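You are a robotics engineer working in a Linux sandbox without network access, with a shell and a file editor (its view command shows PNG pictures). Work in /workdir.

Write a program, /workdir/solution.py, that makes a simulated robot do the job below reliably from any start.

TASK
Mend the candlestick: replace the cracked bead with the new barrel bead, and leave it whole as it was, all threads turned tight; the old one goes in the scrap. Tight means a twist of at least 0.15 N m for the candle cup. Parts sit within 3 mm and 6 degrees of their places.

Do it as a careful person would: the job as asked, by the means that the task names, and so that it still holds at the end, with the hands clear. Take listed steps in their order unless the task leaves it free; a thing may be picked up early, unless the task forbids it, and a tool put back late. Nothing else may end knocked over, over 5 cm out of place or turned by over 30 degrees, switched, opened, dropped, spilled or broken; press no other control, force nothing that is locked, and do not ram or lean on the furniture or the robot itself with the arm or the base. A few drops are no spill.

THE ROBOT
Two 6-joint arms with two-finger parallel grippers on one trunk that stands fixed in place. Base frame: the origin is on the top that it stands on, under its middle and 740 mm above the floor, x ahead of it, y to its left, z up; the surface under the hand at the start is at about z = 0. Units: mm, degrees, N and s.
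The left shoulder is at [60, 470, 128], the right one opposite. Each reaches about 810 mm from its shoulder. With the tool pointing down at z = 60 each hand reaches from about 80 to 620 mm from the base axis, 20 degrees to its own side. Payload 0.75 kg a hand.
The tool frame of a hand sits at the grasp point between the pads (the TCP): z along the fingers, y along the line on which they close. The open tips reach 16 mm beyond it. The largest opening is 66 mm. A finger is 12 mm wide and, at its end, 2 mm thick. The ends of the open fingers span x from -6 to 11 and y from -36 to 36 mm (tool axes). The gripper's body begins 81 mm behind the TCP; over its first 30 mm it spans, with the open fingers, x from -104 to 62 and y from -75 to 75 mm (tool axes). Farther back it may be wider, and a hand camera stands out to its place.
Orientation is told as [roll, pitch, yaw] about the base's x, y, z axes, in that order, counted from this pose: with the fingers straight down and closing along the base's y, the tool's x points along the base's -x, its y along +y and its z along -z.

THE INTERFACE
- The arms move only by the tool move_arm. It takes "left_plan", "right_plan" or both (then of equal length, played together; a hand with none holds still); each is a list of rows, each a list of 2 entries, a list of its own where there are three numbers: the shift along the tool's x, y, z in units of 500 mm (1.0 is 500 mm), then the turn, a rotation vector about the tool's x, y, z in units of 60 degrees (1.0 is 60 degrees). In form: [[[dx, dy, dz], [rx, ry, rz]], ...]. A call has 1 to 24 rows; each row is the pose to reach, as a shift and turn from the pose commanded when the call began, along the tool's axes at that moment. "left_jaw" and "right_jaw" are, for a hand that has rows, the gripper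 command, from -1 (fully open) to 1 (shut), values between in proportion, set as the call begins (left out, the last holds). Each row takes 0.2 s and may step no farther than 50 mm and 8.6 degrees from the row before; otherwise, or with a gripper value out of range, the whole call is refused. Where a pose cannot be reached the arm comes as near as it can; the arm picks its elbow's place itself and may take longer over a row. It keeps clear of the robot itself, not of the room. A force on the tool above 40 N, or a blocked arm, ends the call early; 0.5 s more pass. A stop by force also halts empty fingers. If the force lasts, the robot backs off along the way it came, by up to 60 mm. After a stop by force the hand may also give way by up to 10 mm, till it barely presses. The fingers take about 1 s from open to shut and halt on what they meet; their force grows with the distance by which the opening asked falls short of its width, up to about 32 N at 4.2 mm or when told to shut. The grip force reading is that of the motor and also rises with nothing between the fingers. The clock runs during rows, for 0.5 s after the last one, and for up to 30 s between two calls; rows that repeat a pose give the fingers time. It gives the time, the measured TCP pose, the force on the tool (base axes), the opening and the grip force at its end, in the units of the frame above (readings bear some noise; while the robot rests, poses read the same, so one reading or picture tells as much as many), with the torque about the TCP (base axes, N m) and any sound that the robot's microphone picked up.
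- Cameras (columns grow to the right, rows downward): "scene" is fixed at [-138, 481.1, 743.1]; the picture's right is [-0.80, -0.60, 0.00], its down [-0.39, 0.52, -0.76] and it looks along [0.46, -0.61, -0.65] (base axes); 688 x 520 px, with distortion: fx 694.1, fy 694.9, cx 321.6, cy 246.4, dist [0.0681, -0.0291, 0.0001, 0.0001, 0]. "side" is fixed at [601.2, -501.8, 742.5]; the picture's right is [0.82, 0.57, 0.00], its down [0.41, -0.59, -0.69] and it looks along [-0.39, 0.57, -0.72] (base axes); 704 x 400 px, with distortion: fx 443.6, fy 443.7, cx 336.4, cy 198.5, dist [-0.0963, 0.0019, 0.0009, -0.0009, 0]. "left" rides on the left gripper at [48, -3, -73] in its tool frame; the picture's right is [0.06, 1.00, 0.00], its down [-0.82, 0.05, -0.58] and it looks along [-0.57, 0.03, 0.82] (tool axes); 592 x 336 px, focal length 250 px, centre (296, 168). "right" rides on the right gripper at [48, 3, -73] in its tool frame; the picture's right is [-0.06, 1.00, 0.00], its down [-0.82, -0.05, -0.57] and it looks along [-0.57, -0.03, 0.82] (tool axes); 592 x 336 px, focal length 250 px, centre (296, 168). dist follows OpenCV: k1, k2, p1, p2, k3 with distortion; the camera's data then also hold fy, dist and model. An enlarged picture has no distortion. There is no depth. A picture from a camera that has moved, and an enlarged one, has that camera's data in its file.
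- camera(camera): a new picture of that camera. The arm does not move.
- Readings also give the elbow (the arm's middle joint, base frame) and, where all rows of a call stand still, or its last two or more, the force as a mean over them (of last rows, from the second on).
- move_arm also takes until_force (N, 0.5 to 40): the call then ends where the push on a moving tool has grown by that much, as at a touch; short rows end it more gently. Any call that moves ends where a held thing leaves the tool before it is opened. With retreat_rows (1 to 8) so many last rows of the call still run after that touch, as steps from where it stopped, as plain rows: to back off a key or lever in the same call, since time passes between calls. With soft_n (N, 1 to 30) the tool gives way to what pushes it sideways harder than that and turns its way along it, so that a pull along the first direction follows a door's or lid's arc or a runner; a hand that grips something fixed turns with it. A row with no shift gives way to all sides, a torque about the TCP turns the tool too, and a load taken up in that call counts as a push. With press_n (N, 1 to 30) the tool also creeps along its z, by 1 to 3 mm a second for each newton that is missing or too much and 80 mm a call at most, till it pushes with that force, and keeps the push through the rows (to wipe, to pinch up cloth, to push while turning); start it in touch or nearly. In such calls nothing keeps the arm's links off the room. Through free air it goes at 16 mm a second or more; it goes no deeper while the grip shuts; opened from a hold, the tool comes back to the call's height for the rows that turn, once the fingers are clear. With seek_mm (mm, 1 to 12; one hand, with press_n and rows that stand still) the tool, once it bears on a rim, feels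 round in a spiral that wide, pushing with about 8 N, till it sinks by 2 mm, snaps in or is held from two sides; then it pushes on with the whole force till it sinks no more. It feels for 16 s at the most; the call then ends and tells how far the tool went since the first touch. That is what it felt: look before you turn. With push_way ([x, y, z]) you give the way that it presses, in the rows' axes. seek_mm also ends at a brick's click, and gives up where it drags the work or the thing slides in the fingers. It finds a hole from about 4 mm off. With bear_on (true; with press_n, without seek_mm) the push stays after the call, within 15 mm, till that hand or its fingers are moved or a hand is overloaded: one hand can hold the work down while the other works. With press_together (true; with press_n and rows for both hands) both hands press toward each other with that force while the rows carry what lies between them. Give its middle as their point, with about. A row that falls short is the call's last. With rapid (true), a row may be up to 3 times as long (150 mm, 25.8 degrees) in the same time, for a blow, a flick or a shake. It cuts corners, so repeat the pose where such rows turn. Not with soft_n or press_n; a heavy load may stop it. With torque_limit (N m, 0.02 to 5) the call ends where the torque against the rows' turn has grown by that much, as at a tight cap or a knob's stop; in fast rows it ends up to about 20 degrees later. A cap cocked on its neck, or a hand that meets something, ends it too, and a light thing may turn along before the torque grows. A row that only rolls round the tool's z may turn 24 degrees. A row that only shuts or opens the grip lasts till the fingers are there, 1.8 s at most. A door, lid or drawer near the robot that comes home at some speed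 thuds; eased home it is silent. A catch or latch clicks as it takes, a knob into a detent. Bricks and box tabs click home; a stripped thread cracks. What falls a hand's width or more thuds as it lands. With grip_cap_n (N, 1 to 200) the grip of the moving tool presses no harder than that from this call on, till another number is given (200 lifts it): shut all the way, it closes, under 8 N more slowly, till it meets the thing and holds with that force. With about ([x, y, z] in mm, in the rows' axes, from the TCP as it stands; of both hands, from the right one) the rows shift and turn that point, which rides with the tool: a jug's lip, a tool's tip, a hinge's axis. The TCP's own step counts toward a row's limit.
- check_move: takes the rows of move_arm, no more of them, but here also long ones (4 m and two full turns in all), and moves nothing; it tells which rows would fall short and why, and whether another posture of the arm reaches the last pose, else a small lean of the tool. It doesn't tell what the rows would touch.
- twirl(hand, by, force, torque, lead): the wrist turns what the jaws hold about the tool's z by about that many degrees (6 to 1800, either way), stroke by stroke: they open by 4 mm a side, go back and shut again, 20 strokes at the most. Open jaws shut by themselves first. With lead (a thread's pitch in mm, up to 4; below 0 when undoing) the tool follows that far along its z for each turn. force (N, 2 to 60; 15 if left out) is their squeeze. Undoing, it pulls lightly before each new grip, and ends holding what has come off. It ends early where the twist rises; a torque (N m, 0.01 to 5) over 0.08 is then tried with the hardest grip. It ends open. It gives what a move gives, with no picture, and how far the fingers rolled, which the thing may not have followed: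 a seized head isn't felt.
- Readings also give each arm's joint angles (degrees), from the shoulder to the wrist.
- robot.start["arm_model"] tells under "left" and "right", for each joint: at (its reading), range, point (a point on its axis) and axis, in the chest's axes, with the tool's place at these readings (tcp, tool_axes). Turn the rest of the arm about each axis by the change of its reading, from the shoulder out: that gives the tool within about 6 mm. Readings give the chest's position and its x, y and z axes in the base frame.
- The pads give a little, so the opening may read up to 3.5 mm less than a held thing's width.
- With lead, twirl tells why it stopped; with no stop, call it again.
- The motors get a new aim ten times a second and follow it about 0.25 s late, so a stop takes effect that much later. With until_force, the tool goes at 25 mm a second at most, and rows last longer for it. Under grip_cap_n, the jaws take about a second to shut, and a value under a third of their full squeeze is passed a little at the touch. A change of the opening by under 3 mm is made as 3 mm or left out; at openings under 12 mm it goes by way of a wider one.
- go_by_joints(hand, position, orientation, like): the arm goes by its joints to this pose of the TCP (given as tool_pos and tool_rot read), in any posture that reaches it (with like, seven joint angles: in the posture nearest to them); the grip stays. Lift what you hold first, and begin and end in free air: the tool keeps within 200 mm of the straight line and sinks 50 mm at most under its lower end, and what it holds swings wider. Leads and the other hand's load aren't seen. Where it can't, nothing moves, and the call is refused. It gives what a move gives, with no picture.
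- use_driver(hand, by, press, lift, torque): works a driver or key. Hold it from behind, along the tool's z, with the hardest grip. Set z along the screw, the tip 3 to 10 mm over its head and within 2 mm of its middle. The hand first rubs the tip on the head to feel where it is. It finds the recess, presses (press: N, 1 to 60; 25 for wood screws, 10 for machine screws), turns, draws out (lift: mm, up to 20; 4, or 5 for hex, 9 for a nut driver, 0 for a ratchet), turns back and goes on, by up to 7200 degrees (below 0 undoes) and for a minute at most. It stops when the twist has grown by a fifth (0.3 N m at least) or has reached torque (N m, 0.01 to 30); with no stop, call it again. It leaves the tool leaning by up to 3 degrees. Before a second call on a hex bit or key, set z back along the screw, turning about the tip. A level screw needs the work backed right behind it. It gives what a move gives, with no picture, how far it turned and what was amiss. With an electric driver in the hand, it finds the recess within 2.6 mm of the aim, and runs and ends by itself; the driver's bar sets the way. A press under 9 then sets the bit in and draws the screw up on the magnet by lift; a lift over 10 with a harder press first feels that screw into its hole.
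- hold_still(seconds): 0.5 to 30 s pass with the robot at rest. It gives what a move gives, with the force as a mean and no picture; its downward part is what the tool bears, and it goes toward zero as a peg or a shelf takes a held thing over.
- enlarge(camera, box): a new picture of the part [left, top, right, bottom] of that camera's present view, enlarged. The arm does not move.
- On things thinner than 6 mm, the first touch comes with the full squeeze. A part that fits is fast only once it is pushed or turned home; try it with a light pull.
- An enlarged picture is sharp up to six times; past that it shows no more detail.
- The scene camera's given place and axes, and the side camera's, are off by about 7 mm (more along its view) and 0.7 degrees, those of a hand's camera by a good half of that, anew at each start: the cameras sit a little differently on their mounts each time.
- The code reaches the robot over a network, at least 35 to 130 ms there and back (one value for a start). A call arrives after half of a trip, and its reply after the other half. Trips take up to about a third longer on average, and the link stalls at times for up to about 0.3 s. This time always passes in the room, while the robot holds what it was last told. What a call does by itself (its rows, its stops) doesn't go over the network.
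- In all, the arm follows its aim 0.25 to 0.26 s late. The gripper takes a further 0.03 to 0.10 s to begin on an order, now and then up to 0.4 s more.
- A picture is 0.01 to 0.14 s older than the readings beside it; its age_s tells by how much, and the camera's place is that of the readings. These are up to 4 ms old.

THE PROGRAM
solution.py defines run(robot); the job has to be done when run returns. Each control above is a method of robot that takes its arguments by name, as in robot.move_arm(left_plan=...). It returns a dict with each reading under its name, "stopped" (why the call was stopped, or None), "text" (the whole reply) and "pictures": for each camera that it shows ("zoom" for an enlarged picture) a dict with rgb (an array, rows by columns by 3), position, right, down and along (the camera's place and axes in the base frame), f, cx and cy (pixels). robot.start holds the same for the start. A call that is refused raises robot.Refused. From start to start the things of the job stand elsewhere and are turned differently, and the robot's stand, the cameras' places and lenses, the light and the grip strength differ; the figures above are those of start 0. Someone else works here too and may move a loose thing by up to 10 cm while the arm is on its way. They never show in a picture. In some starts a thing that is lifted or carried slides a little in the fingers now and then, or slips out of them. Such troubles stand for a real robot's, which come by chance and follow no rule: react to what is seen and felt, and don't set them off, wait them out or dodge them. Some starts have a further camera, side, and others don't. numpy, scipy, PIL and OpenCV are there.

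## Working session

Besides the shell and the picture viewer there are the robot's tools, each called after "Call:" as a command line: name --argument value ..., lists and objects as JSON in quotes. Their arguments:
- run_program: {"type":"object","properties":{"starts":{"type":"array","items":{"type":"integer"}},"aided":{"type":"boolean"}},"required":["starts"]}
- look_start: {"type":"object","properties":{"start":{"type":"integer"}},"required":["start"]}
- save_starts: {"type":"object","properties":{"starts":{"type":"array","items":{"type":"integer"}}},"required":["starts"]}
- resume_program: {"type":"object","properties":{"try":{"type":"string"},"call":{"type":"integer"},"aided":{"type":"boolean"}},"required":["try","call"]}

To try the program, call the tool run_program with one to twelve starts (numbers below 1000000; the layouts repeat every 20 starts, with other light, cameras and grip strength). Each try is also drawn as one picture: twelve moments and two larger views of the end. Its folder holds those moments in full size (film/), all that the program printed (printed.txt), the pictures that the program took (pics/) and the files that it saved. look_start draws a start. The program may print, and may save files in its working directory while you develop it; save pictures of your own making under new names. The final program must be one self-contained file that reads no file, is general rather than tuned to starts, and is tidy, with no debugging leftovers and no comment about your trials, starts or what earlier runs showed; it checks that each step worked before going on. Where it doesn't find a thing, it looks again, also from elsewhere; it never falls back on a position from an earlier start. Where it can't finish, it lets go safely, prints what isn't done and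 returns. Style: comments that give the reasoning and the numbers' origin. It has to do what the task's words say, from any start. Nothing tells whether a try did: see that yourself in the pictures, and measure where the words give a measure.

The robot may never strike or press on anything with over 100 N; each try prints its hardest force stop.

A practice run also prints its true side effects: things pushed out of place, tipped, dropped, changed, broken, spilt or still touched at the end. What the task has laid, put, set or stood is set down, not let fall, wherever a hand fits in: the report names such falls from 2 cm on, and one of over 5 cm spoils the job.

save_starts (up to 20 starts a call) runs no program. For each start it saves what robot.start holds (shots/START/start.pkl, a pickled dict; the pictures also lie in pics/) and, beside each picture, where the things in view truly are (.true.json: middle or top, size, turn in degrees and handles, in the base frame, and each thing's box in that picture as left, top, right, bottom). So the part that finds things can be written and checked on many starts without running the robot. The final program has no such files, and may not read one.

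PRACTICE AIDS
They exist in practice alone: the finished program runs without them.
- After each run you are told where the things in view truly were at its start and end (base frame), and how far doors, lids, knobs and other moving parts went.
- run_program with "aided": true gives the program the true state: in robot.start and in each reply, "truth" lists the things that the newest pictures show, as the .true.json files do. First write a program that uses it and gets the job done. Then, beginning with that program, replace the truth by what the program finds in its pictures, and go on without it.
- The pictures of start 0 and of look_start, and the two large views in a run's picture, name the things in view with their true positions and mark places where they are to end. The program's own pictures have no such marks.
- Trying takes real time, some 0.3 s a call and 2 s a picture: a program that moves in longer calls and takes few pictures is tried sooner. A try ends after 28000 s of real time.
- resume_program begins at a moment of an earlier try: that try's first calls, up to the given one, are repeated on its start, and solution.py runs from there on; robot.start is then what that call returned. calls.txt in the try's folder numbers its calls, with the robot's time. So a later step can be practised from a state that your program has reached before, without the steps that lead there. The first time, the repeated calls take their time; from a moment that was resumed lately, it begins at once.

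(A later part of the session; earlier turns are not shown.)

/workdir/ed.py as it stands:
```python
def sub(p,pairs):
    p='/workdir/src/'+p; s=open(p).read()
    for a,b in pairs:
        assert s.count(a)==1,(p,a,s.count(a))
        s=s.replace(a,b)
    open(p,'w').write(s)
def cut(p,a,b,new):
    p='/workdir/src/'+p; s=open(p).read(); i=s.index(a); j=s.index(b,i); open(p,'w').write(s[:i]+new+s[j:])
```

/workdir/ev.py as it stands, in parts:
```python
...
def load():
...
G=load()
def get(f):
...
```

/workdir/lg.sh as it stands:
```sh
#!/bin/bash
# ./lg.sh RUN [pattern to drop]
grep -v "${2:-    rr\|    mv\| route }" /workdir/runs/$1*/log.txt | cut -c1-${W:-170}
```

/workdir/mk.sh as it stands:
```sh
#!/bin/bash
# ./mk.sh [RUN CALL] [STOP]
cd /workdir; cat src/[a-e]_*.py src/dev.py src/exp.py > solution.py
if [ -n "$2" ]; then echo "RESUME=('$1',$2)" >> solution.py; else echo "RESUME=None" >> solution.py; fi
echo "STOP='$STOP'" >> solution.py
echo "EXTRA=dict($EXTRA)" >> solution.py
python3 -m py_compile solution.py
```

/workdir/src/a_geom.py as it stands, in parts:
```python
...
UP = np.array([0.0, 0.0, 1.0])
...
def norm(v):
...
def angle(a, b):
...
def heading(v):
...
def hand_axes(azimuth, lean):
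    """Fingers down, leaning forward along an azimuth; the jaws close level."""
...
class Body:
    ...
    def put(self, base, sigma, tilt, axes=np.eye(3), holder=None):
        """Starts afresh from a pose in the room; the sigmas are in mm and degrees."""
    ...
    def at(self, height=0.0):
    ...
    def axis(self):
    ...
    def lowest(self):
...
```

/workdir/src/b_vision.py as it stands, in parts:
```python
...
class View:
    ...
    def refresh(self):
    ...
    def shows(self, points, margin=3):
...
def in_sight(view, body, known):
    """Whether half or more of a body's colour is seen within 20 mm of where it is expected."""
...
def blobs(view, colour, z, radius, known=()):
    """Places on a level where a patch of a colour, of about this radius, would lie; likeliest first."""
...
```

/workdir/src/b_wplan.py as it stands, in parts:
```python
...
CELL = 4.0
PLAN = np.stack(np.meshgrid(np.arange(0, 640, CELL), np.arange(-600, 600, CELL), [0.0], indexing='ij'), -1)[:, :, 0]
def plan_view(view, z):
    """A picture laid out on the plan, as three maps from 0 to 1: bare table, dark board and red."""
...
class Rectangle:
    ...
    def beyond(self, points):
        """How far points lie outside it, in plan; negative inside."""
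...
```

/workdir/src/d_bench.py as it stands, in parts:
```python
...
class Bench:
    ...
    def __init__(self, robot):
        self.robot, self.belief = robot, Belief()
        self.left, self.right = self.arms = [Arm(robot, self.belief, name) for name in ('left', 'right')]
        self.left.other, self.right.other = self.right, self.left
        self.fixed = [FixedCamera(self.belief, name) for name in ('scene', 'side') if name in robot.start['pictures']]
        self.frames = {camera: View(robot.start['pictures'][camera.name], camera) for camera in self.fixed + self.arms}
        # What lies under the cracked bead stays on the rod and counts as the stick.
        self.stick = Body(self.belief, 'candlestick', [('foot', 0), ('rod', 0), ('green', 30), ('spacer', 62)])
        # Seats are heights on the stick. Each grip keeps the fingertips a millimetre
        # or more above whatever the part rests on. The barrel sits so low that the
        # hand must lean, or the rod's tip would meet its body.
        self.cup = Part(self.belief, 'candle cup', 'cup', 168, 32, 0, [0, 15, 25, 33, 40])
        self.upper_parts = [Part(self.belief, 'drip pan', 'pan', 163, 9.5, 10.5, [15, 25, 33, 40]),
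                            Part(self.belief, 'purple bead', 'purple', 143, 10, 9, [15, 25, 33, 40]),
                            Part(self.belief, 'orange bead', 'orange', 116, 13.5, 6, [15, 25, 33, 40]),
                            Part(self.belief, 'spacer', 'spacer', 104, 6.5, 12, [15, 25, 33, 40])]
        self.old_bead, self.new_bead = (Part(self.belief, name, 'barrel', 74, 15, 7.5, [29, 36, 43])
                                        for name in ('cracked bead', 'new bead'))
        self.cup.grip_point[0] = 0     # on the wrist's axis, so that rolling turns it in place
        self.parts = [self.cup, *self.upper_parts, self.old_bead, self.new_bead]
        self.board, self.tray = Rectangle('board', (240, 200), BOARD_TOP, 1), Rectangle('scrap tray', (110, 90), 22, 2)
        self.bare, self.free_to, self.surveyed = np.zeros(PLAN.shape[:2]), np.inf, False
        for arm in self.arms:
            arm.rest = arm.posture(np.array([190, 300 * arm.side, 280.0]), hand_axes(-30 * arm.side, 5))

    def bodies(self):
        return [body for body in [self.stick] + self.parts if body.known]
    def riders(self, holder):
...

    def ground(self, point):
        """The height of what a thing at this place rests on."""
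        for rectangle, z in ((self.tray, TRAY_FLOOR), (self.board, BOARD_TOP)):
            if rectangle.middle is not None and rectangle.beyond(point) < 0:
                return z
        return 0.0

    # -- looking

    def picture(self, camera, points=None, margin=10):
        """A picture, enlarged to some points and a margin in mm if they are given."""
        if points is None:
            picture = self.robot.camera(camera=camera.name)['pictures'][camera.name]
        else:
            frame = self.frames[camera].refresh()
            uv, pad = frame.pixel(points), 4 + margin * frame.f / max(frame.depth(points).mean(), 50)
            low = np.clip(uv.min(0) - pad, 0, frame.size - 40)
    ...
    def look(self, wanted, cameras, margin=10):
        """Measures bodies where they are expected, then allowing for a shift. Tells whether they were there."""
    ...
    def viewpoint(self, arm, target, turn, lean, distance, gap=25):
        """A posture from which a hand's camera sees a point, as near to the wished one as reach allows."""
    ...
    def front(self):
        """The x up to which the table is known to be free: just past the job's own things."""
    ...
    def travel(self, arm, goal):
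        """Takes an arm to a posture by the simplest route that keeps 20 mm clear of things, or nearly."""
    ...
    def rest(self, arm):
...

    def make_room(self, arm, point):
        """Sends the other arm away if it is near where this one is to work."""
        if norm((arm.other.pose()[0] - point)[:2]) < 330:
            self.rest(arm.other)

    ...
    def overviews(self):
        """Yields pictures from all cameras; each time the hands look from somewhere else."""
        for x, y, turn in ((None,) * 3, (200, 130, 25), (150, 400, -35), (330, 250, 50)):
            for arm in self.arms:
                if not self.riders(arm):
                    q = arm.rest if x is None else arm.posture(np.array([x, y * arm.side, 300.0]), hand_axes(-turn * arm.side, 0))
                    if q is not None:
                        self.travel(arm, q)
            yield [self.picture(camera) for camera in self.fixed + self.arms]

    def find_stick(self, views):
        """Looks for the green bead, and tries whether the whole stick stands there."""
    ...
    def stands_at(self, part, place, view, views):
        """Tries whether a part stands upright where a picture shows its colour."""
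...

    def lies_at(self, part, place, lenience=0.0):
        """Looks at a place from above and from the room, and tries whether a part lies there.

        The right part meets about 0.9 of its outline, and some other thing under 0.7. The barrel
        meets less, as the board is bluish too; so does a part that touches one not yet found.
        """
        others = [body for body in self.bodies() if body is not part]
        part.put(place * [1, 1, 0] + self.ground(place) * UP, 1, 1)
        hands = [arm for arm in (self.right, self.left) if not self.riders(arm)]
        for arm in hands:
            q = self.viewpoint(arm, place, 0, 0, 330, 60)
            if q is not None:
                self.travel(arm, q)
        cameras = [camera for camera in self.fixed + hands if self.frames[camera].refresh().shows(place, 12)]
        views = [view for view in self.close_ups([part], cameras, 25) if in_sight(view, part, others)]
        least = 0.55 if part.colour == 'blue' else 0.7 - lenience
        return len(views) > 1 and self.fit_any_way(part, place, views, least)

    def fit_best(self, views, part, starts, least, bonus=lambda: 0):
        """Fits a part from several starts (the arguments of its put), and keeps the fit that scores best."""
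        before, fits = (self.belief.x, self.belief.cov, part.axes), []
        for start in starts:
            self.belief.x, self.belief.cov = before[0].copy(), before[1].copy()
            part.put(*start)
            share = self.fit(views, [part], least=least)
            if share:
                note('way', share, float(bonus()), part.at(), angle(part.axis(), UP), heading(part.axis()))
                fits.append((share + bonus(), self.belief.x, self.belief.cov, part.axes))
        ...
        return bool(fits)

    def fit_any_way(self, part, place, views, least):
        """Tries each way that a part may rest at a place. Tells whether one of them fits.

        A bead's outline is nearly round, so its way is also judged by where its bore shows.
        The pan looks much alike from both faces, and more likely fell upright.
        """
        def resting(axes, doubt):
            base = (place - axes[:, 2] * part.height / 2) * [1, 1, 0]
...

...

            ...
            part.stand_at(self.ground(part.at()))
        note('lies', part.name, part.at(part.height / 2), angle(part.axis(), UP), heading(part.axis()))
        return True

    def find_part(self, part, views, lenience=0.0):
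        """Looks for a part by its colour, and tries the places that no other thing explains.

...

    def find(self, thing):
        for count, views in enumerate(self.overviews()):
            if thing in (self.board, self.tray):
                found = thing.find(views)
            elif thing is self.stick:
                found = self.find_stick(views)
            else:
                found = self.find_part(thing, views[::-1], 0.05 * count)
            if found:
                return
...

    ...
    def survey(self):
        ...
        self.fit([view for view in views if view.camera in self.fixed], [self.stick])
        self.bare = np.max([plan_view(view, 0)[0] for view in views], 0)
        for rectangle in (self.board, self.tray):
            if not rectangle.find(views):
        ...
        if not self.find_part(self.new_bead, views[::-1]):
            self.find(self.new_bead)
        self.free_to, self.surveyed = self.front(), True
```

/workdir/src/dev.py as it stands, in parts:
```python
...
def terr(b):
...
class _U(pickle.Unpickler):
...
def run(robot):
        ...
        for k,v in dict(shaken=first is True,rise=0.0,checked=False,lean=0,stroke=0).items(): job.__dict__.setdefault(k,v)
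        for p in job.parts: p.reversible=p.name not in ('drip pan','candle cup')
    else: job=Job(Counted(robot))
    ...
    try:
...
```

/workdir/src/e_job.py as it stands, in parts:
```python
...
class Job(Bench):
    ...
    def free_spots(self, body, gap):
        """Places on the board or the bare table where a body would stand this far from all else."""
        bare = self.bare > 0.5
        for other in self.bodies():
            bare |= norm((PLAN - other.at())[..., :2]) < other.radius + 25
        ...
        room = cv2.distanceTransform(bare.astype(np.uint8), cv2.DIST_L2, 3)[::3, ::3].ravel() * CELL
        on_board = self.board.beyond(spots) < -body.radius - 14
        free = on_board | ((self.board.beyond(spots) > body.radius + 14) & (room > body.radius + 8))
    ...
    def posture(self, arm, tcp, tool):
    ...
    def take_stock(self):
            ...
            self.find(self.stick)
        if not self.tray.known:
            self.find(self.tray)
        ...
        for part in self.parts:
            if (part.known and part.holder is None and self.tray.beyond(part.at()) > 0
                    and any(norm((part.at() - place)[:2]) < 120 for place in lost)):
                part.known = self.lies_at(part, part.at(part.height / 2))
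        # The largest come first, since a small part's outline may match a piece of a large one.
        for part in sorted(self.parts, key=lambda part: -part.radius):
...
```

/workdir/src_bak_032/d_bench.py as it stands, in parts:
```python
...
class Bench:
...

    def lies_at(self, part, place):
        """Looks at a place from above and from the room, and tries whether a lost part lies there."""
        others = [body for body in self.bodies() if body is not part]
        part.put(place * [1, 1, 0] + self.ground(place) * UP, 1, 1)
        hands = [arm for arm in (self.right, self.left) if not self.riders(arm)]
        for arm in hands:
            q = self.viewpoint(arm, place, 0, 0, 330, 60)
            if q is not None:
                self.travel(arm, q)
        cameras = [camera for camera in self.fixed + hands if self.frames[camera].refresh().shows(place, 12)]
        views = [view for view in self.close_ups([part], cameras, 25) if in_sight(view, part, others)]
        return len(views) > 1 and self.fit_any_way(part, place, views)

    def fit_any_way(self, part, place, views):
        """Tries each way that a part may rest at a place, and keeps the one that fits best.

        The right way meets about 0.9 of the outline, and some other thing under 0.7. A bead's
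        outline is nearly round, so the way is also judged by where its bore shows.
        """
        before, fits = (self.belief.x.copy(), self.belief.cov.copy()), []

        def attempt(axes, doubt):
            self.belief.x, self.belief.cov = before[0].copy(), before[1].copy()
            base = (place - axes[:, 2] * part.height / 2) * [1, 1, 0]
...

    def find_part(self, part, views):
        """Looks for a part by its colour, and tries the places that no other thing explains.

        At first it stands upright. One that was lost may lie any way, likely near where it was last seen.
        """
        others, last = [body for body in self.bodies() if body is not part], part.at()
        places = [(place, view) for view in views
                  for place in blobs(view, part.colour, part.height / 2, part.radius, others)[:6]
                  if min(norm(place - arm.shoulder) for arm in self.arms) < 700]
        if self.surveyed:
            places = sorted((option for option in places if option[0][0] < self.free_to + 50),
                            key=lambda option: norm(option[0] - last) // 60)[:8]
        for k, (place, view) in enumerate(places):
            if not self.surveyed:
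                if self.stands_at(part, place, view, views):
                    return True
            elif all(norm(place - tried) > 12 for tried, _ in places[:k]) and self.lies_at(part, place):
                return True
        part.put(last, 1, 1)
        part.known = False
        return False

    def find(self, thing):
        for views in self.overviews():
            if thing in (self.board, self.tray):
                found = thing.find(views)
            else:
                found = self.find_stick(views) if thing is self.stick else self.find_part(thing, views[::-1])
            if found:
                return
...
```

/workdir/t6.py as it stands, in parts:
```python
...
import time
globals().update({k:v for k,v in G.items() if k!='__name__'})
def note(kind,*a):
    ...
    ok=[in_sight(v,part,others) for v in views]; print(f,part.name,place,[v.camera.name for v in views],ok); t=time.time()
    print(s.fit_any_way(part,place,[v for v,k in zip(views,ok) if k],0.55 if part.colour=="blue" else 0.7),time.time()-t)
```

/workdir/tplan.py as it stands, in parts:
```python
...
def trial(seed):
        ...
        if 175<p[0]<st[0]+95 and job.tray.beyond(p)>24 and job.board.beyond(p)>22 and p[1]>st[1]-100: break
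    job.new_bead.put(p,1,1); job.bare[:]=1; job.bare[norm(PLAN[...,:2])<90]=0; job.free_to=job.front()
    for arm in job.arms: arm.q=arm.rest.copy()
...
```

Call:
resume_program --try "034_start57" --call 288 --aided true

```text
start 57: the program ran to its end; ended at 2385 s after 1170 calls; force stops 3, the hardest at 41 N; side effects: none; picture: runs/035_start57/film.png
truly, at the start (base frame, mm): green ball bead middle [355.0, -140.0, 46.0], turned -90.0 degrees; brass spacer middle [355.0, -140.0, 68.0], turned -90.0 degrees; barrel bead middle [236.0, -115.0, 15.0], turned -19.0 degrees; brass spacer middle [355.0, -140.0, 110.0], turned -90.0 degrees; orange ball bead middle [355.0, -140.0, 129.0], turned -90.0 degrees; purple cone bead middle [355.0, -140.0, 153.0], turned -90.0 degrees; drip pan middle [355.0, -140.0, 170.0], turned -90.0 degrees; candle cup middle [355.0, -140.0, 188.0], turned -90.0 degrees; cracked bead middle [355.0, -140.0, 89.0], turned -90.0 degrees; scrap top [270.0, 26.0, 4.0], turned -89.0 degrees; round stone middle [303.0, 460.0, 14.0], turned -90.0 degrees; square stone middle [243.0, 460.0, 13.0], turned -73.0 degrees; square stone middle [303.0, 402.0, 13.0], turned -101.0 degrees; stone board middle [273.0, 460.0, 3.0], turned -90.0 degrees; oval stone middle [243.0, 402.0, 14.0], turned -112.0 degrees; jewel box lid middle [425.0, 460.0, 23.0], turned -90.0 degrees
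truly, at the end (base frame, mm): green ball bead middle [355.0, -140.0, 46.0], turned -90.0 degrees; brass spacer middle [355.0, -140.0, 68.0], turned -90.0 degrees; barrel bead middle [356.0, -140.0, 89.0], turned -34.0 degrees; brass spacer middle [356.0, -139.0, 110.0], turned -90.0 degrees; orange ball bead middle [356.0, -140.0, 130.0], turned -90.0 degrees; purple cone bead middle [356.0, -139.0, 153.0], turned -96.0 degrees; drip pan middle [356.0, -140.0, 170.0], turned -73.0 degrees; candle cup middle [417.0, -272.0, 26.0], turned -27.0 degrees; cracked bead middle [271.0, 28.0, 19.0], turned -131.0 degrees; scrap top [270.0, 26.0, 4.0], turned -88.0 degrees; oval stone middle [243.0, 402.0, 14.0], turned -112.0 degrees; square stone middle [303.0, 402.0, 13.0], turned -101.0 degrees; square stone middle [243.0, 460.0, 13.0], turned -73.0 degrees; bead board middle [352.0, -347.0, 3.0], turned -90.0 degrees; stone board middle [273.0, 460.0, 3.0], turned -90.0 degrees; round stone middle [303.0, 460.0, 14.0], turned -90.0 degrees
Setback in "take stock": no clear way for the right arm
Setback in "put on the candle cup": the left arm was stopped: stopped in row 5 (left hand): the force on the tool passed its limit at 40 N (the readings are from after the stop); the commanded pose is now the measured one
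Setback in "put on the candle cup": the left arm was stopped: stopped in row 4 (left hand): the force on the tool passed its limit at 41 N (the readings are from after the stop); the commanded pose is now the measured one
Setback in "put on the candle cup": the left arm was stopped: stopped in row 4 (left hand): the force on the tool passed its limit at 41 N (the readings are from after the stop); the commanded pose is now the measured one
Setback in "put on the candle cup": the candle cup is not where it was
Setback in "take stock": no clear way for the right arm
Setback in "take stock": no clear way for the right arm
Setback in "take stock": no clear way for the right arm
Setback in "take stock": no clear way for the right arm
Setback in "take stock": no clear way for the right arm
Setback in "take stock": no clear way for the right arm
Setback in "take stock": no clear way for the right arm
Setback in "take stock": no clear way for the right arm
Setback in "take stock": no clear way for the right arm
Setback in "take stock": no clear way for the right arm
Setback in "take stock": no clear way for the right arm
Setback in "take stock": no clear way for the right arm
Setback in "take stock": no clear way for the right arm
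Setback in "take stock": no clear way for the right arm
Setback in "take stock": no clear way for the right arm
Setback in "take stock": no clear way for the right arm
Setback in "take stock": no clear way for the right arm
Setback in "take stock": no clear way for the right arm
Setback in "take stock": no clear way for the right arm
Giving up: could not take stock.
Not done: the stick is not whole; the candle cup is not tight; the work is not checked.
done 2385.3 821
```

```bash
cd /workdir; W=175 ./lg.sh 035_start57 "    rr\|    mv\| route \|  fit \[\]\|\] way " | grep -v "fit \[.*[sr][rl] ok.* \(p pan\|e cup\)" | head -n 60
```

```text
[288 477] ===== take stock
[296 485]   fit [1, 2, 3, 4] sslr ok 684/888 s33 stick [ 353.0 -143.3   -0.0] 0.0
[302 493]   fit [5, 6, 7] srl BAD 75/235 s98 e cup [ 414.3 -324.8  -16.3] 4.6 e[  4 -50 -23] t3
[314 517] lies drip pan [ 414.7 -317.6   13.0] 0.00 0.00
[338 553]   fit [40, 41, 42] srl BAD 55/247 s61 e cup [534.7   5.3  -9.4] 23.7 e[118 281 -18] t3
[341 570]   fit [43, 44] sr BAD 23/215 s19 e cup [ 166.4 -749.3   -2.0] 19.7 e[-241 -480  -10] t3
[345 578]   fit [45, 46] sl BAD 52/146 s18 e cup [427.8 404.5   7.2] 4.9 e[ 20 681   0] t3
[352 593]   fit [47, 48, 49] srl BAD 50/215 s54 e cup [422.3 406.1   7.0] 21.8 e[ 20 679  -1] t3
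[358 603]   fit [50, 51, 52] srl BAD 68/193 s36 e cup [388.4 461.2  -6.6] 12.2 e[-23 741 -14] t3
[359 614] SETBACK no clear way for the right arm
[359 614] ===== take stock
[369 627]   fit [53, 54, 55, 56] sslr ok 693/905 s5 stick [ 354.9 -141.7   -0.0] 0.0
[375 634] lies drip pan [ 414.2 -317.2   13.0] 0.00 0.00
[399 663]   fit [71, 72, 73] srl BAD 53/240 s78 e cup [533.8   6.0  -4.6] 22.2 e[117 281 -13] t3
[405 680]   fit [74, 75] sr BAD 32/214 s25 e cup [ 168.6 -754.0   -1.8] 7.3 e[-240 -480   -9] t3
[409 688]   fit [76, 77] sl BAD 49/148 s19 e cup [427.3 405.4   7.7] 6.1 e[ 20 681   1] t3
[428 715]   fit [78, 79, 80] srl BAD 62/248 s80 e cup [533.2   4.1  -7.8] 25.3 e[116 282 -17] t3
[433 732]   fit [81, 82] sl BAD 43/144 s25 e cup [427.1 404.8   8.0] 5.5 e[ 20 681   1] t3
[445 747]   fit [83, 84, 85] srl BAD 56/199 s30 e cup [375.0 461.4  10.5] 22.5 e[-33 730   2] t3
[450 754]   fit [86, 87, 88] srl BAD 58/186 s60 e cup [435.2 466.5   6.4] 10.7 e[ 25 739  -1] t3
[456 764]   fit [89, 90, 91] srl BAD 75/198 s132 e cup [438.8 409.4   2.7] 8.7 e[ 27 684  -5] t3
[474 794]   fit [92, 93, 94] srl BAD 66/245 s106 e cup [532.9   4.1  -1.8] 23.1 e[116 282 -10] t3
[477 807]   fit [95, 96] sr BAD 21/212 s16 e cup [ 333.7 -756.9   -1.9] 14.4 e[ -70 -481  -10] t3
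[480 812]   fit [97, 98] sr BAD 30/218 s7 e cup [ 171.6 -751.8    0.1] 16.8 e[-239 -481   -8] t3
[487 823]   fit [99, 100] sl BAD 46/144 s15 e cup [425.9 404.4   8.6] 7.3 e[ 19 681   1] t3
[494 838]   fit [101, 102, 103] srl BAD 42/200 s24 e cup [378.9 462.4   9.2] 22.2 e[-30 731   1] t3
[512 864]   fit [104, 105, 106] srl BAD 66/254 s42 e cup [528.1   5.3  -5.8] 16.7 e[113 281 -14] t3
[515 877]   fit [107, 108] sr BAD 27/188 s24 e cup [ 284.6 -882.3    7.0] 25.1 e[-127 -598   -2] t3
[519 885]   fit [109, 110] sl BAD 43/142 s14 e cup [426.6 403.8   8.3] 7.7 e[ 20 680   1] t3
[519 885] lies candle cup [434.6 403.1   6.4] 38.72 164.71
[519 885] ===== put on the drip pan
[519 885] plan drip pan right 15 None
[521 895]   fit [113] r ok 123/155 s1 p pan [ 413.7 -316.6    6.0] 0.0 e[-2 -2  0] t0
[523 899] reached drip pan [-0.6 -0.1 -0.8]
[526 904]   fit [114] r BAD 132/146 s28 p pan [ 419.4 -314.5   37.0] 0.7 e[-3 -1  0] t0
[529 904] held drip pan [-5.5  0.2  4.0] 15.49
[534 913]   fit [123, 124] lr ok 288/355 134/142 s4 stick [ 354.4 -141.3   -0.0] 0.0 e[-1 -1  0] t0; p pan [ 355.1 -141.9  196.2] 0.3 e[-1 -2  0] t1
[536 917] aimed drip pan [  0.2  -0.2 181.1]
[539 919]   fit [125, 126] lr ok 325/379 128/144 s2 stick [ 354.4 -141.3   -0.0] 0.0 e[-1 -1  0] t0; p pan [ 355.1 -141.4  165.4] 0.0 e[-1 -1  0] t0
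[539 919] entered drip pan True [  0.6  -0.1 165.4] 0.04
[540 922] seated drip pan [0.5 0.6 0.2]
[544 925]   fit [127, 128] lr ok 461/544 135/163 s2 stick [ 354.5 -141.4   -0.0] 0.0 e[ 0 -1  0] t0; p pan [ 355.3 -141.2  163.4] 0.2 e[-1 -1  0] t0
[544 925] left drip pan True [0.8 0.2 0.4]
[544 925] ===== put on the candle cup
[544 925] stand candle cup left 28
[546 932]   fit [129] l ok 46/75 s22 e cup [447.7 400.4 -10.6] 38.9 e[ 19 676 -21] t0
[551 939] SETBACK the left arm was stopped: stopped in row 5 (left hand): the force on the tool passed its limit at 40 N (the readings are from after the stop); the commanded 
[551 939] ===== take stock
[560 950]   fit [130, 131, 132, 133] sslr ok 819/1011 s14 stick [ 354.3 -141.5   -0.0] 0.0
[560 950] ===== put on the candle cup
[560 950] stand candle cup left 28
[562 956]   fit [134] l BAD 13/73 s40 e cup [448.2 399.3 -10.0] 38.7 e[ 19 674 -20] t0
[562 956]   fit [135] l ok 50/74 s25 e cup [444.1 428.9 -10.2] 39.1 e[ 15 704 -21] t0
[564 958]   fit [136] l ok 36/74 s32 e cup [444.9 427.2  -9.5] 38.9 e[ 16 702 -20] t0
[569 966] SETBACK the left arm was stopped: stopped in row 4 (left hand): the force on the tool passed its limit at 41 N (the readings are from after the stop); the commanded 
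[569 966] ===== take stock
[577 974]   fit [137, 138, 139, 140] sslr ok 831/1042 s8 stick [ 353.5 -141.3   -0.0] 0.0
[577 974] ===== put on the candle cup
[577 974] stand candle cup left 28
[579 979]   fit [141] l ok 30/63 s30 e cup [446.6 427.8  -9.2] 38.9 e[ 17 703 -20] t0
```

```bash
cd /workdir && W=150 ./lg.sh 035_start57 "    rr\|  fit \[\]\|\] way " | sed -n '/^\[30[0-9] /,/^\[36[0-2] /p' | grep -v "fit \[.*ok.*p pan" | cut -c1-120 | head -n 50; python3 mont.py 3 420 runs/035_start57/dbg/{005,006,007,008,009,010,111,112,129}.jpg; ls runs/035_start57/fits | head -20 | tr '\n' ' '
```

```text
[302 493]   fit [5, 6, 7] srl BAD 75/235 s98 e cup [ 414.3 -324.8  -16.3] 4.6 e[  4 -50 -23] t3
[302 493] route left 0 65.30 [74, 179]
[303 509]     mv l [191.1 296.7 280.4] lean 4.8 F [2.0, -2.5, 2.8] Tz -0.06 w 66.00 lag [-0.1  0.7 -0.2  0.1  0.2 -0.8] 
[303 509] route right 0 112.20 [128, 164]
[304 511]     mv r [ 197.6 -303.0  278.4] lean 7.5 F [1.4, 0.4, -3.1] Tz 0.07 w 51.60 lag [-0.6  0.9  1.1  0.3 -0.2 -0.3
[308 511] route right 0 96.90 [165, 116]
[309 514]     mv r [ 290.6 -353.2  205.9] lean 0.1 F [-0.2, 1.2, 3.2] Tz -0.05 w 51.60 lag [-0.2  0.1 -0.0 -0.0  0.3 -0.
[309 514] route left 0 65.30 [179, 85]
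[310 517]     mv l [263.3   9.1 165.5] lean 30.2 F [-2.7, 6.4, -0.7] Tz 0.13 w 66.00 lag [-0.4  0.5  0.7 -0.4  0.6  0.5]
[314 517] lies drip pan [ 414.7 -317.6   13.0] 0.00 0.00
[314 517] route left 0 74.50 [84, 179]
[315 535]     mv l [190.4 296.3 281.2] lean 4.7 F [3.1, -2.6, 2.8] Tz -0.06 w 66.00 lag [ 0.0  0.9 -0.5  0.1  0.3 -0.3] 
[315 535] route right 0 100.30 [117, 164]
[316 537]     mv r [ 198.6 -302.5  278.6] lean 7.6 F [0.5, -0.5, -3.3] Tz 0.03 w 51.60 lag [-0.6  0.7  1.2  0.2 -0.1 -0.
[320 537] route right 0 94.90 [165, 114]
[321 540]     mv r [ 293.1 -334.8  217.4] lean 0.2 F [-0.7, 0.3, 1.7] Tz -0.08 w 51.60 lag [-0.2  0.3  0.1  0.0  0.0 -0.
[321 540] route left 0 56.10 [180, 76]
[322 543]     mv l [289.4 -27.9 178.0] lean 25.1 F [-3.5, 8.0, -1.8] Tz 0.08 w 66.00 lag [-0.5  0.6  0.7 -0.0  0.6  0.2]
[326 543] route right 0 53.80 [114, 73]
[327 546]     mv r [ 264.9 -241.2  180.5] lean 25.4 F [3.6, 2.8, 2.5] Tz 0.05 w 51.60 lag [-0.3  0.7  0.1 -0.1  0.2  0.1
[327 546] route left 0 55.30 [73, 112]
[328 549]     mv l [373.4  57.6 216.7] lean 0.2 F [-8.2, 9.4, -4.7] Tz 0.03 w 66.00 lag [-0.0  0.7  0.5 -0.0  0.3  0.0] 
[332 549] route right 0 54.40 [77, 74]
[333 552]     mv r [ 266.4 -235.3  179.7] lean 30.0 F [4.4, 2.8, 1.3] Tz 0.05 w 51.60 lag [-0.1  0.9 -0.1 -0.4  0.4  0.3
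[333 552] route left 0 51.50 [113, 71]
[334 553]     mv l [411.8 101.0 215.4] lean 0.1 F [4.4, -3.8, 0.2] Tz -0.07 w 66.00 lag [-0.1  2.0 -0.1 -0.1  0.3 -0.5] 
[338 553]   fit [40, 41, 42] srl BAD 55/247 s61 e cup [534.7   5.3  -9.4] 23.7 e[118 281 -18] t3
[338 553] route right 0 55.50 [73, 130]
[339 570]     mv r [ 129.4 -611.1  215.3] lean 0.3 F [1.6, 0.1, -2.8] Tz -0.07 w 51.60 lag [ 0.1  0.4  1.2 -0.1 -0.2 -0.
[341 570]   fit [43, 44] sr BAD 23/215 s19 e cup [ 166.4 -749.3   -2.0] 19.7 e[-241 -480  -10] t3
[341 570] route left 0 45.10 [72, 160]
[342 578]     mv l [294.2 422.6 218.8] lean 0.2 F [4.1, -1.1, 2.1] Tz -0.04 w 66.00 lag [ 0.5  0.8 -0.5 -0.2  0.6  0.2] 
[345 578]   fit [45, 46] sl BAD 52/146 s18 e cup [427.8 404.5   7.2] 4.9 e[ 20 681   0] t3
[345 578] route right 0 20.10 [130, 91]
[346 588]     mv r [ 469.2 -209.0  220.9] lean 21.8 F [-5.6, -4.6, -2.5] Tz -0.03 w 51.60 lag [-0.3  0.2  1.7  0.2 -0.2 
[347 592]     mv r [276.6  87.6 179.3] lean 30.2 F [-4.0, -10.1, -3.0] Tz -0.02 w 51.60 lag [-0.2  0.8  0.7  0.1  0.3 -0
[347 592] route left 0 133.10 [161, 153]
[348 593]     mv l [284.1 418.7 217.9] lean 0.3 F [3.6, -0.5, 3.0] Tz 0.07 w 66.00 lag [-0.3  0.7 -0.4 -0.1  0.1  0.6] 
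[352 593]   fit [47, 48, 49] srl BAD 50/215 s54 e cup [422.3 406.1   7.0] 21.8 e[ 20 679  -1] t3
[352 593] route right 0 78.10 [93, 98]
[353 602]     mv r [261.0 110.8 179.1] lean 29.8 F [-3.6, -10.6, -3.0] Tz -0.02 w 51.60 lag [-0.2  0.8  0.6 -0.0  0.6  0
[353 602] route left 0 110.90 [152, 130]
[354 603]     mv l [252.5 439.1 217.3] lean 0.2 F [3.1, -1.2, 2.8] Tz -0.02 w 66.00 lag [ 0.4  0.7 -0.4 -0.1  0.4 -0.0] 
[358 603]   fit [50, 51, 52] srl BAD 68/193 s36 e cup [388.4 461.2  -6.6] 12.2 e[-23 741 -14] t3
[358 603] route left 3 -3.50 [131, 5]
[359 614]     mv l [200.7 130.1 297.9] lean 0.4 F [-3.0, 6.1, -5.1] Tz -0.04 w 66.00 lag [-0.3  0.6  0.6 -0.1  0.2 -0.4]
[359 614] SETBACK no clear way for the right arm
[359 614] ===== take stock
[360 616]     mv l [200.6 129.9 298.0] lean 0.3 F [-2.7, 5.8, -4.4] Tz 0.01 w 66.00 lag [-0.2  0.6  0.6 -0.2  0.2 -0.4] 
001.pkl 005.pkl 008.pkl 040.pkl 043.pkl 045.pkl 047.pkl 050.pkl 053.pkl 057.pkl 071.pkl 074.pkl 076.pkl 078.pkl 081.pkl 083.pkl 086.pkl 089.pkl 092.pkl 095.pkl 
```

View /workdir/v/m.png

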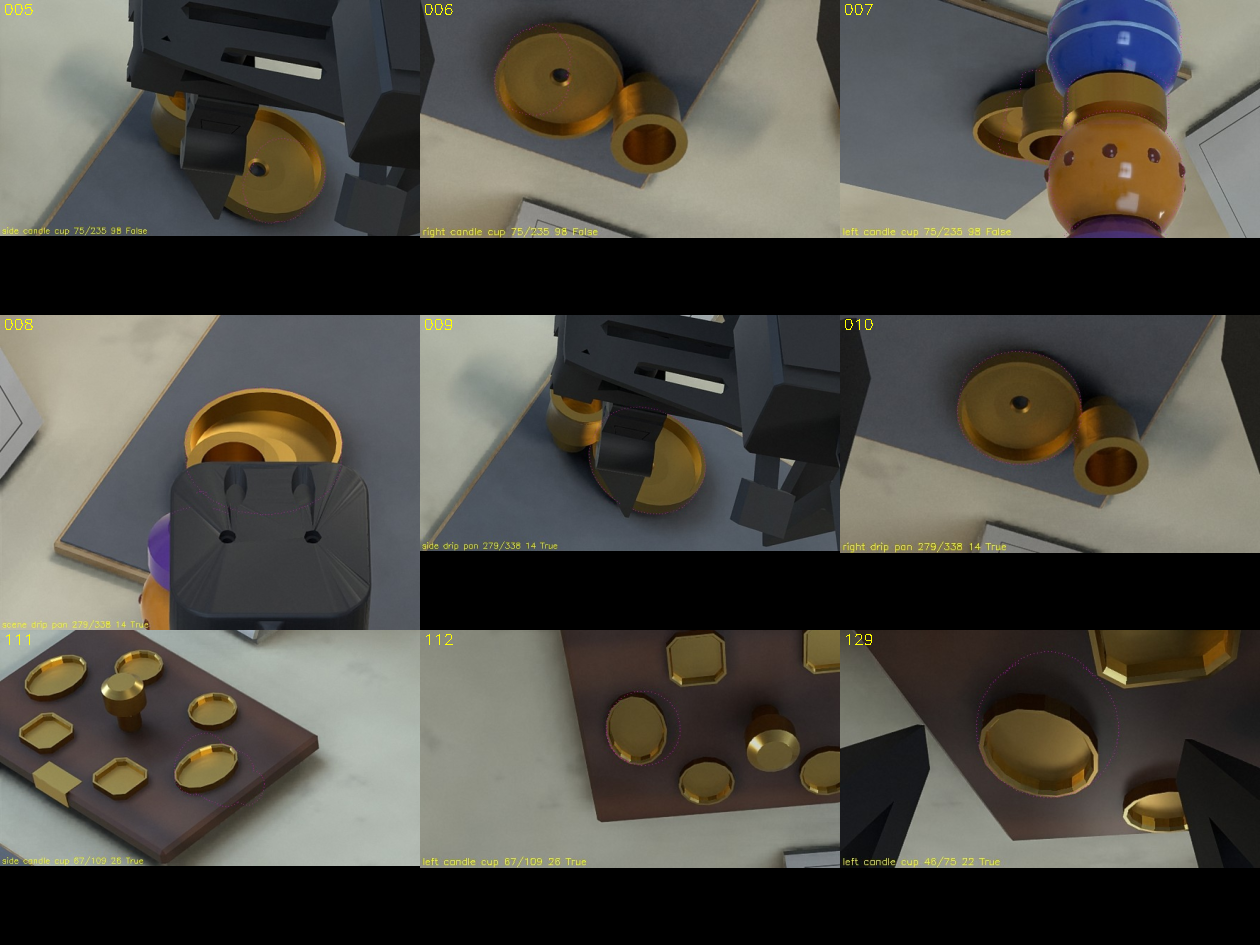

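```bash
cd /workdir && export OMP_NUM_THREADS=1 OPENBLAS_NUM_THREADS=1 && python3 - <<'E'
from ed import *
cut('d_bench.py','    def lies_at(','    def fit_best(','''    def lies_at(self, part, place):
        """Looks at a place from the room and then from above, and tries whether a lost part lies there."""
        others = [body for body in self.bodies() if body is not part]
        part.put(place * [1, 1, 0] + self.ground(place) * UP, 1, 1)

        def close_ups(cameras):
            cameras = [camera for camera in cameras if self.frames[camera].refresh().shows(place, 12)]
            return [view for view in self.close_ups([part], cameras, 25) if in_sight(view, part, others)]

        hands = self.stand_back()
        views = close_ups(self.fixed)
        for arm in hands:
            q = self.viewpoint(arm, place, 0, 0, 330, 60)
            if q is not None:
                self.travel(arm, q)
        near = close_ups(hands)
        return bool(near) and self.fit_any_way(part, place, views + near)

''')
sub('d_bench.py',[
('''    def fit_any_way(self, part, place, views, least):
        """Tries each way that a part may rest at a place. Tells whether one of them fits.

        A bead's outline is nearly round, so its way is also judged by where its bore shows.
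        The pan looks much alike from both faces, and more likely fell upright.
        """
''','''    def fit_any_way(self, part, place, views):
        """Tries each way that a part may rest at a place. Tells whether one of them fits.

        The right part meets about 0.9 of its outline, and some other thing under 0.7; the barrel
        meets less, as the board is bluish too. A bead's outline is nearly round, so its way is also
        judged by where its bore shows. The pan looks much alike from both faces, and more likely fell upright.
        """
        least = 0.55 if part.colour == 'blue' else 0.7

'''),
('''        note('lies', part.name, part.at(part.height / 2), angle(part.axis(), UP), heading(part.axis()))
        return True
''','''        note('lies', part.name, part.at(part.height / 2), angle(part.axis(), UP), heading(part.axis()))
        # A fit that floats or sinks into the table has matched some other thing.
        return -5 < part.lowest() < self.ground(part.at()) + 7
'''),
('''        for count, views in enumerate(self.overviews()):
            if thing in (self.board, self.tray):
                found = thing.find(views)
            elif thing is self.stick:
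                found = self.find_stick(views)
            else:
                found = self.find_part(thing, views[::-1], 0.05 * count)
''','''        for views in self.overviews():
            if thing in (self.board, self.tray):
                found = thing.find(views)
            else:
                found = self.find_stick(views) if thing is self.stick else self.find_part(thing, views[::-1])
'''),
('''    def make_room(self, arm, point):''','''    def stand_back(self):
        """Sends the empty hands to rest, and tells which they are. If one is barred, the other goes first."""
        hands = [arm for arm in (self.right, self.left) if not self.riders(arm)]
        try:
            for arm in hands[::-1]:
                self.rest(arm)
        except Setback:
            for arm in hands:
                self.rest(arm)
        return hands

    def make_room(self, arm, point):'''),
('''        for x, y, turn in ((None,) * 3, (200, 130, 25), (150, 400, -35), (330, 250, 50)):
            for arm in self.arms:
                if not self.riders(arm):
                    q = arm.rest if x is None else arm.posture(np.array([x, y * arm.side, 300.0]), hand_axes(-turn * arm.side, 0))
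                    if q is not None:
                        self.travel(arm, q)
''','''        for x, y, turn in ((None,) * 3, (200, 130, 25), (150, 400, -35), (330, 250, 50)):
            for arm in self.stand_back():
                q = x and arm.posture(np.array([x, y * arm.side, 300.0]), hand_axes(-turn * arm.side, 0))
                if q is not None:
                    self.travel(arm, q)
'''),
("self.bare, self.free_to, self.surveyed = np.zeros(PLAN.shape[:2]), np.inf, False","self.room, self.free_to, self.surveyed = None, np.inf, False"),
('''        self.bare = np.max([plan_view(view, 0)[0] for view in views], 0)
''','''        ours = np.max([plan_view(view, 0)[0] for view in views], 0) > 0.5
'''),
('''            self.find(self.new_bead)
        self.free_to, self.surveyed = self.front(), True''','''            self.find(self.new_bead)
        # All that is neither bare table nor the job's own belongs to someone else. The map tells how far that is.
        for body in (self.stick, self.new_bead):
            ours |= norm((PLAN - body.at())[..., :2]) < body.radius + 25
        for rectangle in (self.board, self.tray):
            ours |= rectangle.beyond(PLAN) < 15
        self.room = cv2.distanceTransform(np.pad(ours, 1).astype(np.uint8), cv2.DIST_L2, 3)[1:-1, 1:-1] * CELL
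        self.free_to, self.surveyed = self.front(), True'''),
])
cut('d_bench.py','    def find_part(','    def find(self','''    def find_part(self, part, views):
        """Looks for a part by its colour, and tries the places that no other thing explains.

        At first it stands upright. One that was lost may lie any way, likely near where it was last
        seen, and not among other people's things, some of which look much like it.
        """
        others, last = [body for body in self.bodies() if body is not part], part.at()
        seen = [(place, view) for view in views
                for place in blobs(view, part.colour, part.height / 2, part.radius, others)[:6]
                if min(norm(place - arm.shoulder) for arm in self.arms) < 700]
        if self.surveyed:
            places = []
            for place in sorted((place for place, _ in seen), key=lambda place: norm(place - last) // 60) + [last]:
                if (self.room.flat[norm(PLAN - place).argmin()] > 6 and place[0] < self.free_to + 50
                        and all(norm((place - tried)[:2]) > 12 for tried in places)):
                    places.append(place * [1, 1, 0] + (self.ground(place) + part.height / 2) * UP)
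            found = any(self.lies_at(part, place) for place in places[:8])
        else:
            found = any(self.stands_at(part, place, view, views) for place, view in seen)
        if not found:
            part.put(last, 1, 1)
            part.known = False
        return found

''')
cut('e_job.py',"        bare = self.bare > 0.5\n","        on_board = self.board.beyond(spots)",'''        spots, room = PLAN[::3, ::3].reshape(-1, 3).copy(), self.room[::3, ::3].ravel()
''')
cut('e_job.py',"        for arm in self.arms:\n            if not self.riders(arm):\n                self.rest(arm)\n        cameras","        if not self.tray.known:",'''        if not self.look([self.stick], self.fixed + self.stand_back()):
            self.find(self.stick)
''')
sub('e_job.py',[('''            if (part.known and part.holder is None and self.tray.beyond(part.at()) > 0
                    and any(norm((part.at() - place)[:2]) < 120 for place in lost)):
                part.known = self.lies_at(part, part.at(part.height / 2))
''','''            if part.holder is None and self.tray.beyond(part.at()) > 0:
                part.known &= all(norm((part.at() - place)[:2]) > 100 for place in lost)
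''')])
sub('dev.py',[("        for p in job.parts: p.reversible","        if 'bare' in job.__dict__ and job.surveyed:\n            ours=(job.bare>.5)|(norm((PLAN-job.stick.at())[...,:2])<81)|(job.board.beyond(PLAN)<15)|(job.tray.beyond(PLAN)<15); job.room=cv2.distanceTransform(np.pad(ours,1).astype(np.uint8),cv2.DIST_L2,3)[1:-1,1:-1]*CELL\n        for p in job.parts: p.reversible")])
E
sed -i 's/,0.55 if part.colour=="blue" else 0.7),time/),time/' t6.py
sed -i 's/job.bare\[:\]=1; job.bare\[norm(PLAN\[...,:2\])<90\]=0;/job.room=np.maximum(norm(PLAN[...,:2])-90,0);/' tplan.py
cat > t17.py <<'E'
from ev import *
globals().update({k:v for k,v in G.items() if k!='__name__'})
def note(kind,*a):
    if kind!='fit': print(kind,*[round(float(x),2) if isinstance(x,float) else x for x in a])
G['note']=note
s,views,wanted,o=get('runs/035_start57/fits/005.pkl'); part=wanted[0]; pan=s.upper_parts[0]
pan.put(np.array([414.7,-317.6,6]),1,.1)
others=[b for b in s.bodies() if b is not part]
print([(v.camera.name,bool(in_sight(v,part,others))) for v in views])
for place in ([408,-288,26.],[408,-276,26.]):
    print(s.fit_any_way(part,np.array(place),views[1:2]),terr(part))
ims=[]
for r in sorted(glob.glob('runs/034*')):
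    job=_U(open(r+'/ck/'+sorted(os.listdir(r+'/ck'),key=lambda n:int(n[:-4]))[1],'rb')).load()[0]
    ours=(job.bare>.5)|(job.board.beyond(PLAN)<15)|(job.tray.beyond(PLAN)<15)
    for b in (job.stick,job.new_bead): ours|=norm((PLAN-b.at())[...,:2])<b.radius+25
    room=cv2.distanceTransform(np.pad(ours,1).astype(np.uint8),cv2.DIST_L2,3)[1:-1,1:-1]*CELL
    im=np.dstack([ours*255,(room>6)*255,(PLAN[...,0]<job.free_to+50)*(room>6)*255]).astype(np.uint8)[::-1,::-1]
    ims.append(cv2.resize(im,None,fx=1.4,fy=1.4))
cv2.imwrite('v/m.png',np.vstack([np.hstack(ims[k:k+3]) for k in (0,3,5)]))
E
python3 t17.py
```

```text
[('side', False), ('right', True), ('left', False)]
way 0.89 0.03 [ 405.9 -282.0    7.5] 3.45 88.63
way 0.75 0.03 [ 406.4 -282.0    7.4] 3.58 109.96
lies candle cup [ 405.9 -280.8   26.0] 0.0 0.0
True  e[-3 -5 -1] t3
way 0.89 0.03 [ 406.2 -281.7    7.3] 3.57 87.56
lies candle cup [ 406.2 -280.4   26.0] 0.0 0.0
True  e[-3 -4 -1] t3
```

View /workdir/v/m.png

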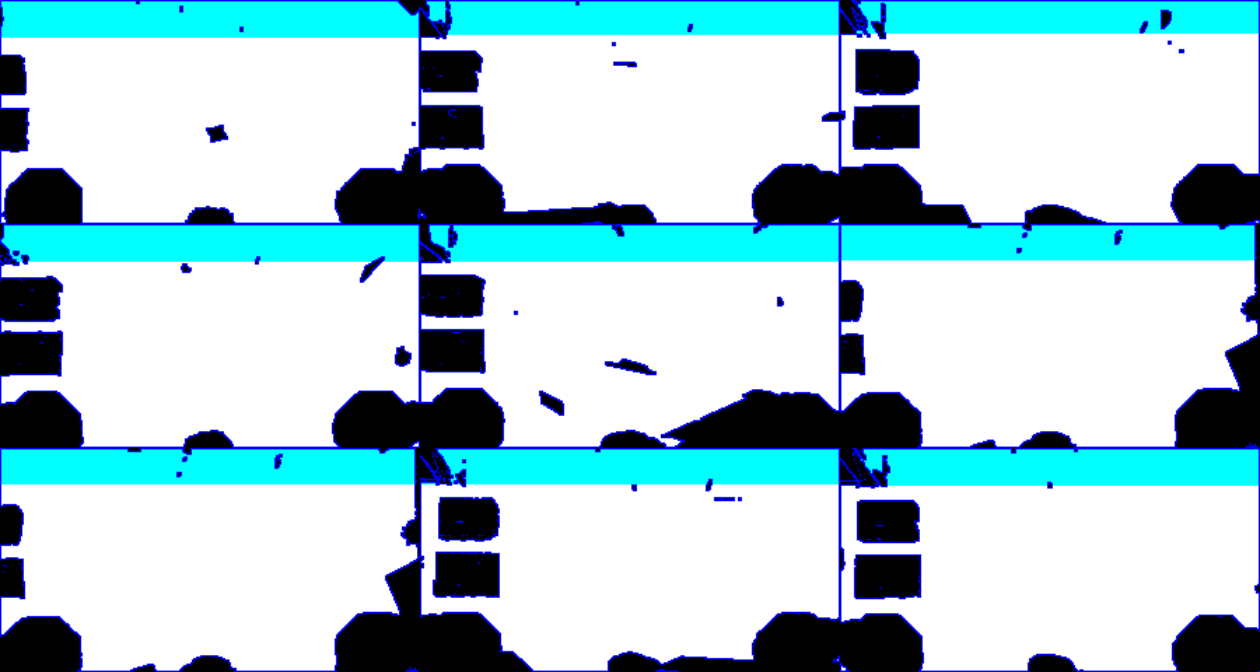

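```bash
cd /workdir && export OMP_NUM_THREADS=1 OPENBLAS_NUM_THREADS=1 && python3 - <<'E'
from ed import *
sub('d_bench.py',[('''                if (self.room.flat[norm(PLAN - place).argmin()] > 6 and place[0] < self.free_to + 50
                        and all(norm((place - tried)[:2]) > 12 for tried in places)):
''','''                if self.among_ours(place) and all(norm((place - tried)[:2]) > 12 for tried in places):
'''),
('''    # -- looking
''','''    def among_ours(self, place):
        """Whether a place is short of the leaflet, and most of the table round it was bare or the job's own."""
        ours = (self.room > 0) & (norm((PLAN - place)[..., :2]) < 40)
        return place[0] < self.free_to + 50 and ours.sum() > 0.6 * np.pi * (40 / CELL) ** 2

    # -- looking
''')])
E
python3 tplan.py 0 6; python3 t6.py runs/033_start36/fits/039.pkl | tail -n 2; STOP='screw the candle cup tight' ./mk.sh 034_start57 288
```

```text
0 st[355 -40] bead[ 16 125] tray[247  95]: r15B r15B r15B r15B r15B r29 r29 r15 r15 r15 r15 r15 0s
1 st[305 -40] bead[ 70 -45] tray[357 108]: r0B r15B r15B r15B r15B r29 r6T > r29 r15 r15 r15 r15 r0 4s
2 st[355 -90] bead[-106  -38] tray[254 145]: r0B r15B r15B r15B r15B r29 r29 r15 r15 r15 r15 r0 0s
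3 st[ 355 -140] bead[-87 -58] tray[239  94]: r0B r15B r15B r15B r15T r29 r29 r15 r15 r15 r15 r0 0s
4 st[355  10] bead[94 75] tray[303 266]: r25B r15B r15B r15B r15B r29T > l29 l29T > r29 r15 r15 r15 r15 r25 11s
5 st[355  10] bead[-95 -33] tray[372 206]: r25B r15B r15B r15B r15T r29T > l29 r29 r15 r15 r15 r15 r25 7s
lies new bead [ 285.3 -372.9   24.3] 84.15 -27.38
True 6.7245635986328125
```

Call:
resume_program --try "034_start57" --call 288 --aided true

```text
start 57: the program ran to its end; ended at 590 s after 75 calls; force stops 0; side effects: none; picture: runs/036_start57/film.png
truly, at the start (base frame, mm): green ball bead middle [355.0, -140.0, 46.0], turned -90.0 degrees; brass spacer middle [355.0, -140.0, 68.0], turned -90.0 degrees; barrel bead middle [236.0, -115.0, 15.0], turned -19.0 degrees; brass spacer middle [355.0, -140.0, 110.0], turned -90.0 degrees; orange ball bead middle [355.0, -140.0, 129.0], turned -90.0 degrees; purple cone bead middle [355.0, -140.0, 153.0], turned -90.0 degrees; drip pan middle [355.0, -140.0, 170.0], turned -90.0 degrees; candle cup middle [355.0, -140.0, 188.0], turned -90.0 degrees; cracked bead middle [355.0, -140.0, 89.0], turned -90.0 degrees; scrap top [270.0, 26.0, 4.0], turned -89.0 degrees; round stone middle [303.0, 460.0, 14.0], turned -90.0 degrees; square stone middle [243.0, 460.0, 13.0], turned -73.0 degrees; square stone middle [303.0, 402.0, 13.0], turned -101.0 degrees; stone board middle [273.0, 460.0, 3.0], turned -90.0 degrees; oval stone middle [243.0, 402.0, 14.0], turned -112.0 degrees; jewel box lid middle [425.0, 460.0, 23.0], turned -90.0 degrees
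truly, at the end (base frame, mm): green ball bead middle [355.0, -140.0, 46.0], turned -90.0 degrees; brass spacer middle [355.0, -140.0, 68.0], turned -90.0 degrees; barrel bead middle [356.0, -140.0, 89.0], turned -34.0 degrees; brass spacer middle [356.0, -139.0, 110.0], turned -90.0 degrees; orange ball bead middle [356.0, -140.0, 130.0], turned -90.0 degrees; purple cone bead middle [356.0, -139.0, 153.0], turned -96.0 degrees; drip pan middle [356.0, -140.0, 170.0], turned -133.0 degrees; candle cup middle [355.0, -140.0, 192.0], turned -38.0 degrees; cracked bead middle [271.0, 28.0, 19.0], turned -131.0 degrees; scrap top [270.0, 26.0, 4.0], turned -88.0 degrees; candlestick foot middle [355.0, -140.0, 88.0], turned -90.0 degrees; scrap tray middle [270.0, 26.0, 11.0], turned -88.0 degrees; leaflet middle [598.0, -96.0, 133.0], turned -91.0 degrees; bead board middle [347.0, -351.0, 3.0], turned -90.0 degrees; oval stone middle [243.0, 402.0, 14.0], turned -112.0 degrees; square stone middle [303.0, 402.0, 13.0], turned -101.0 degrees
```

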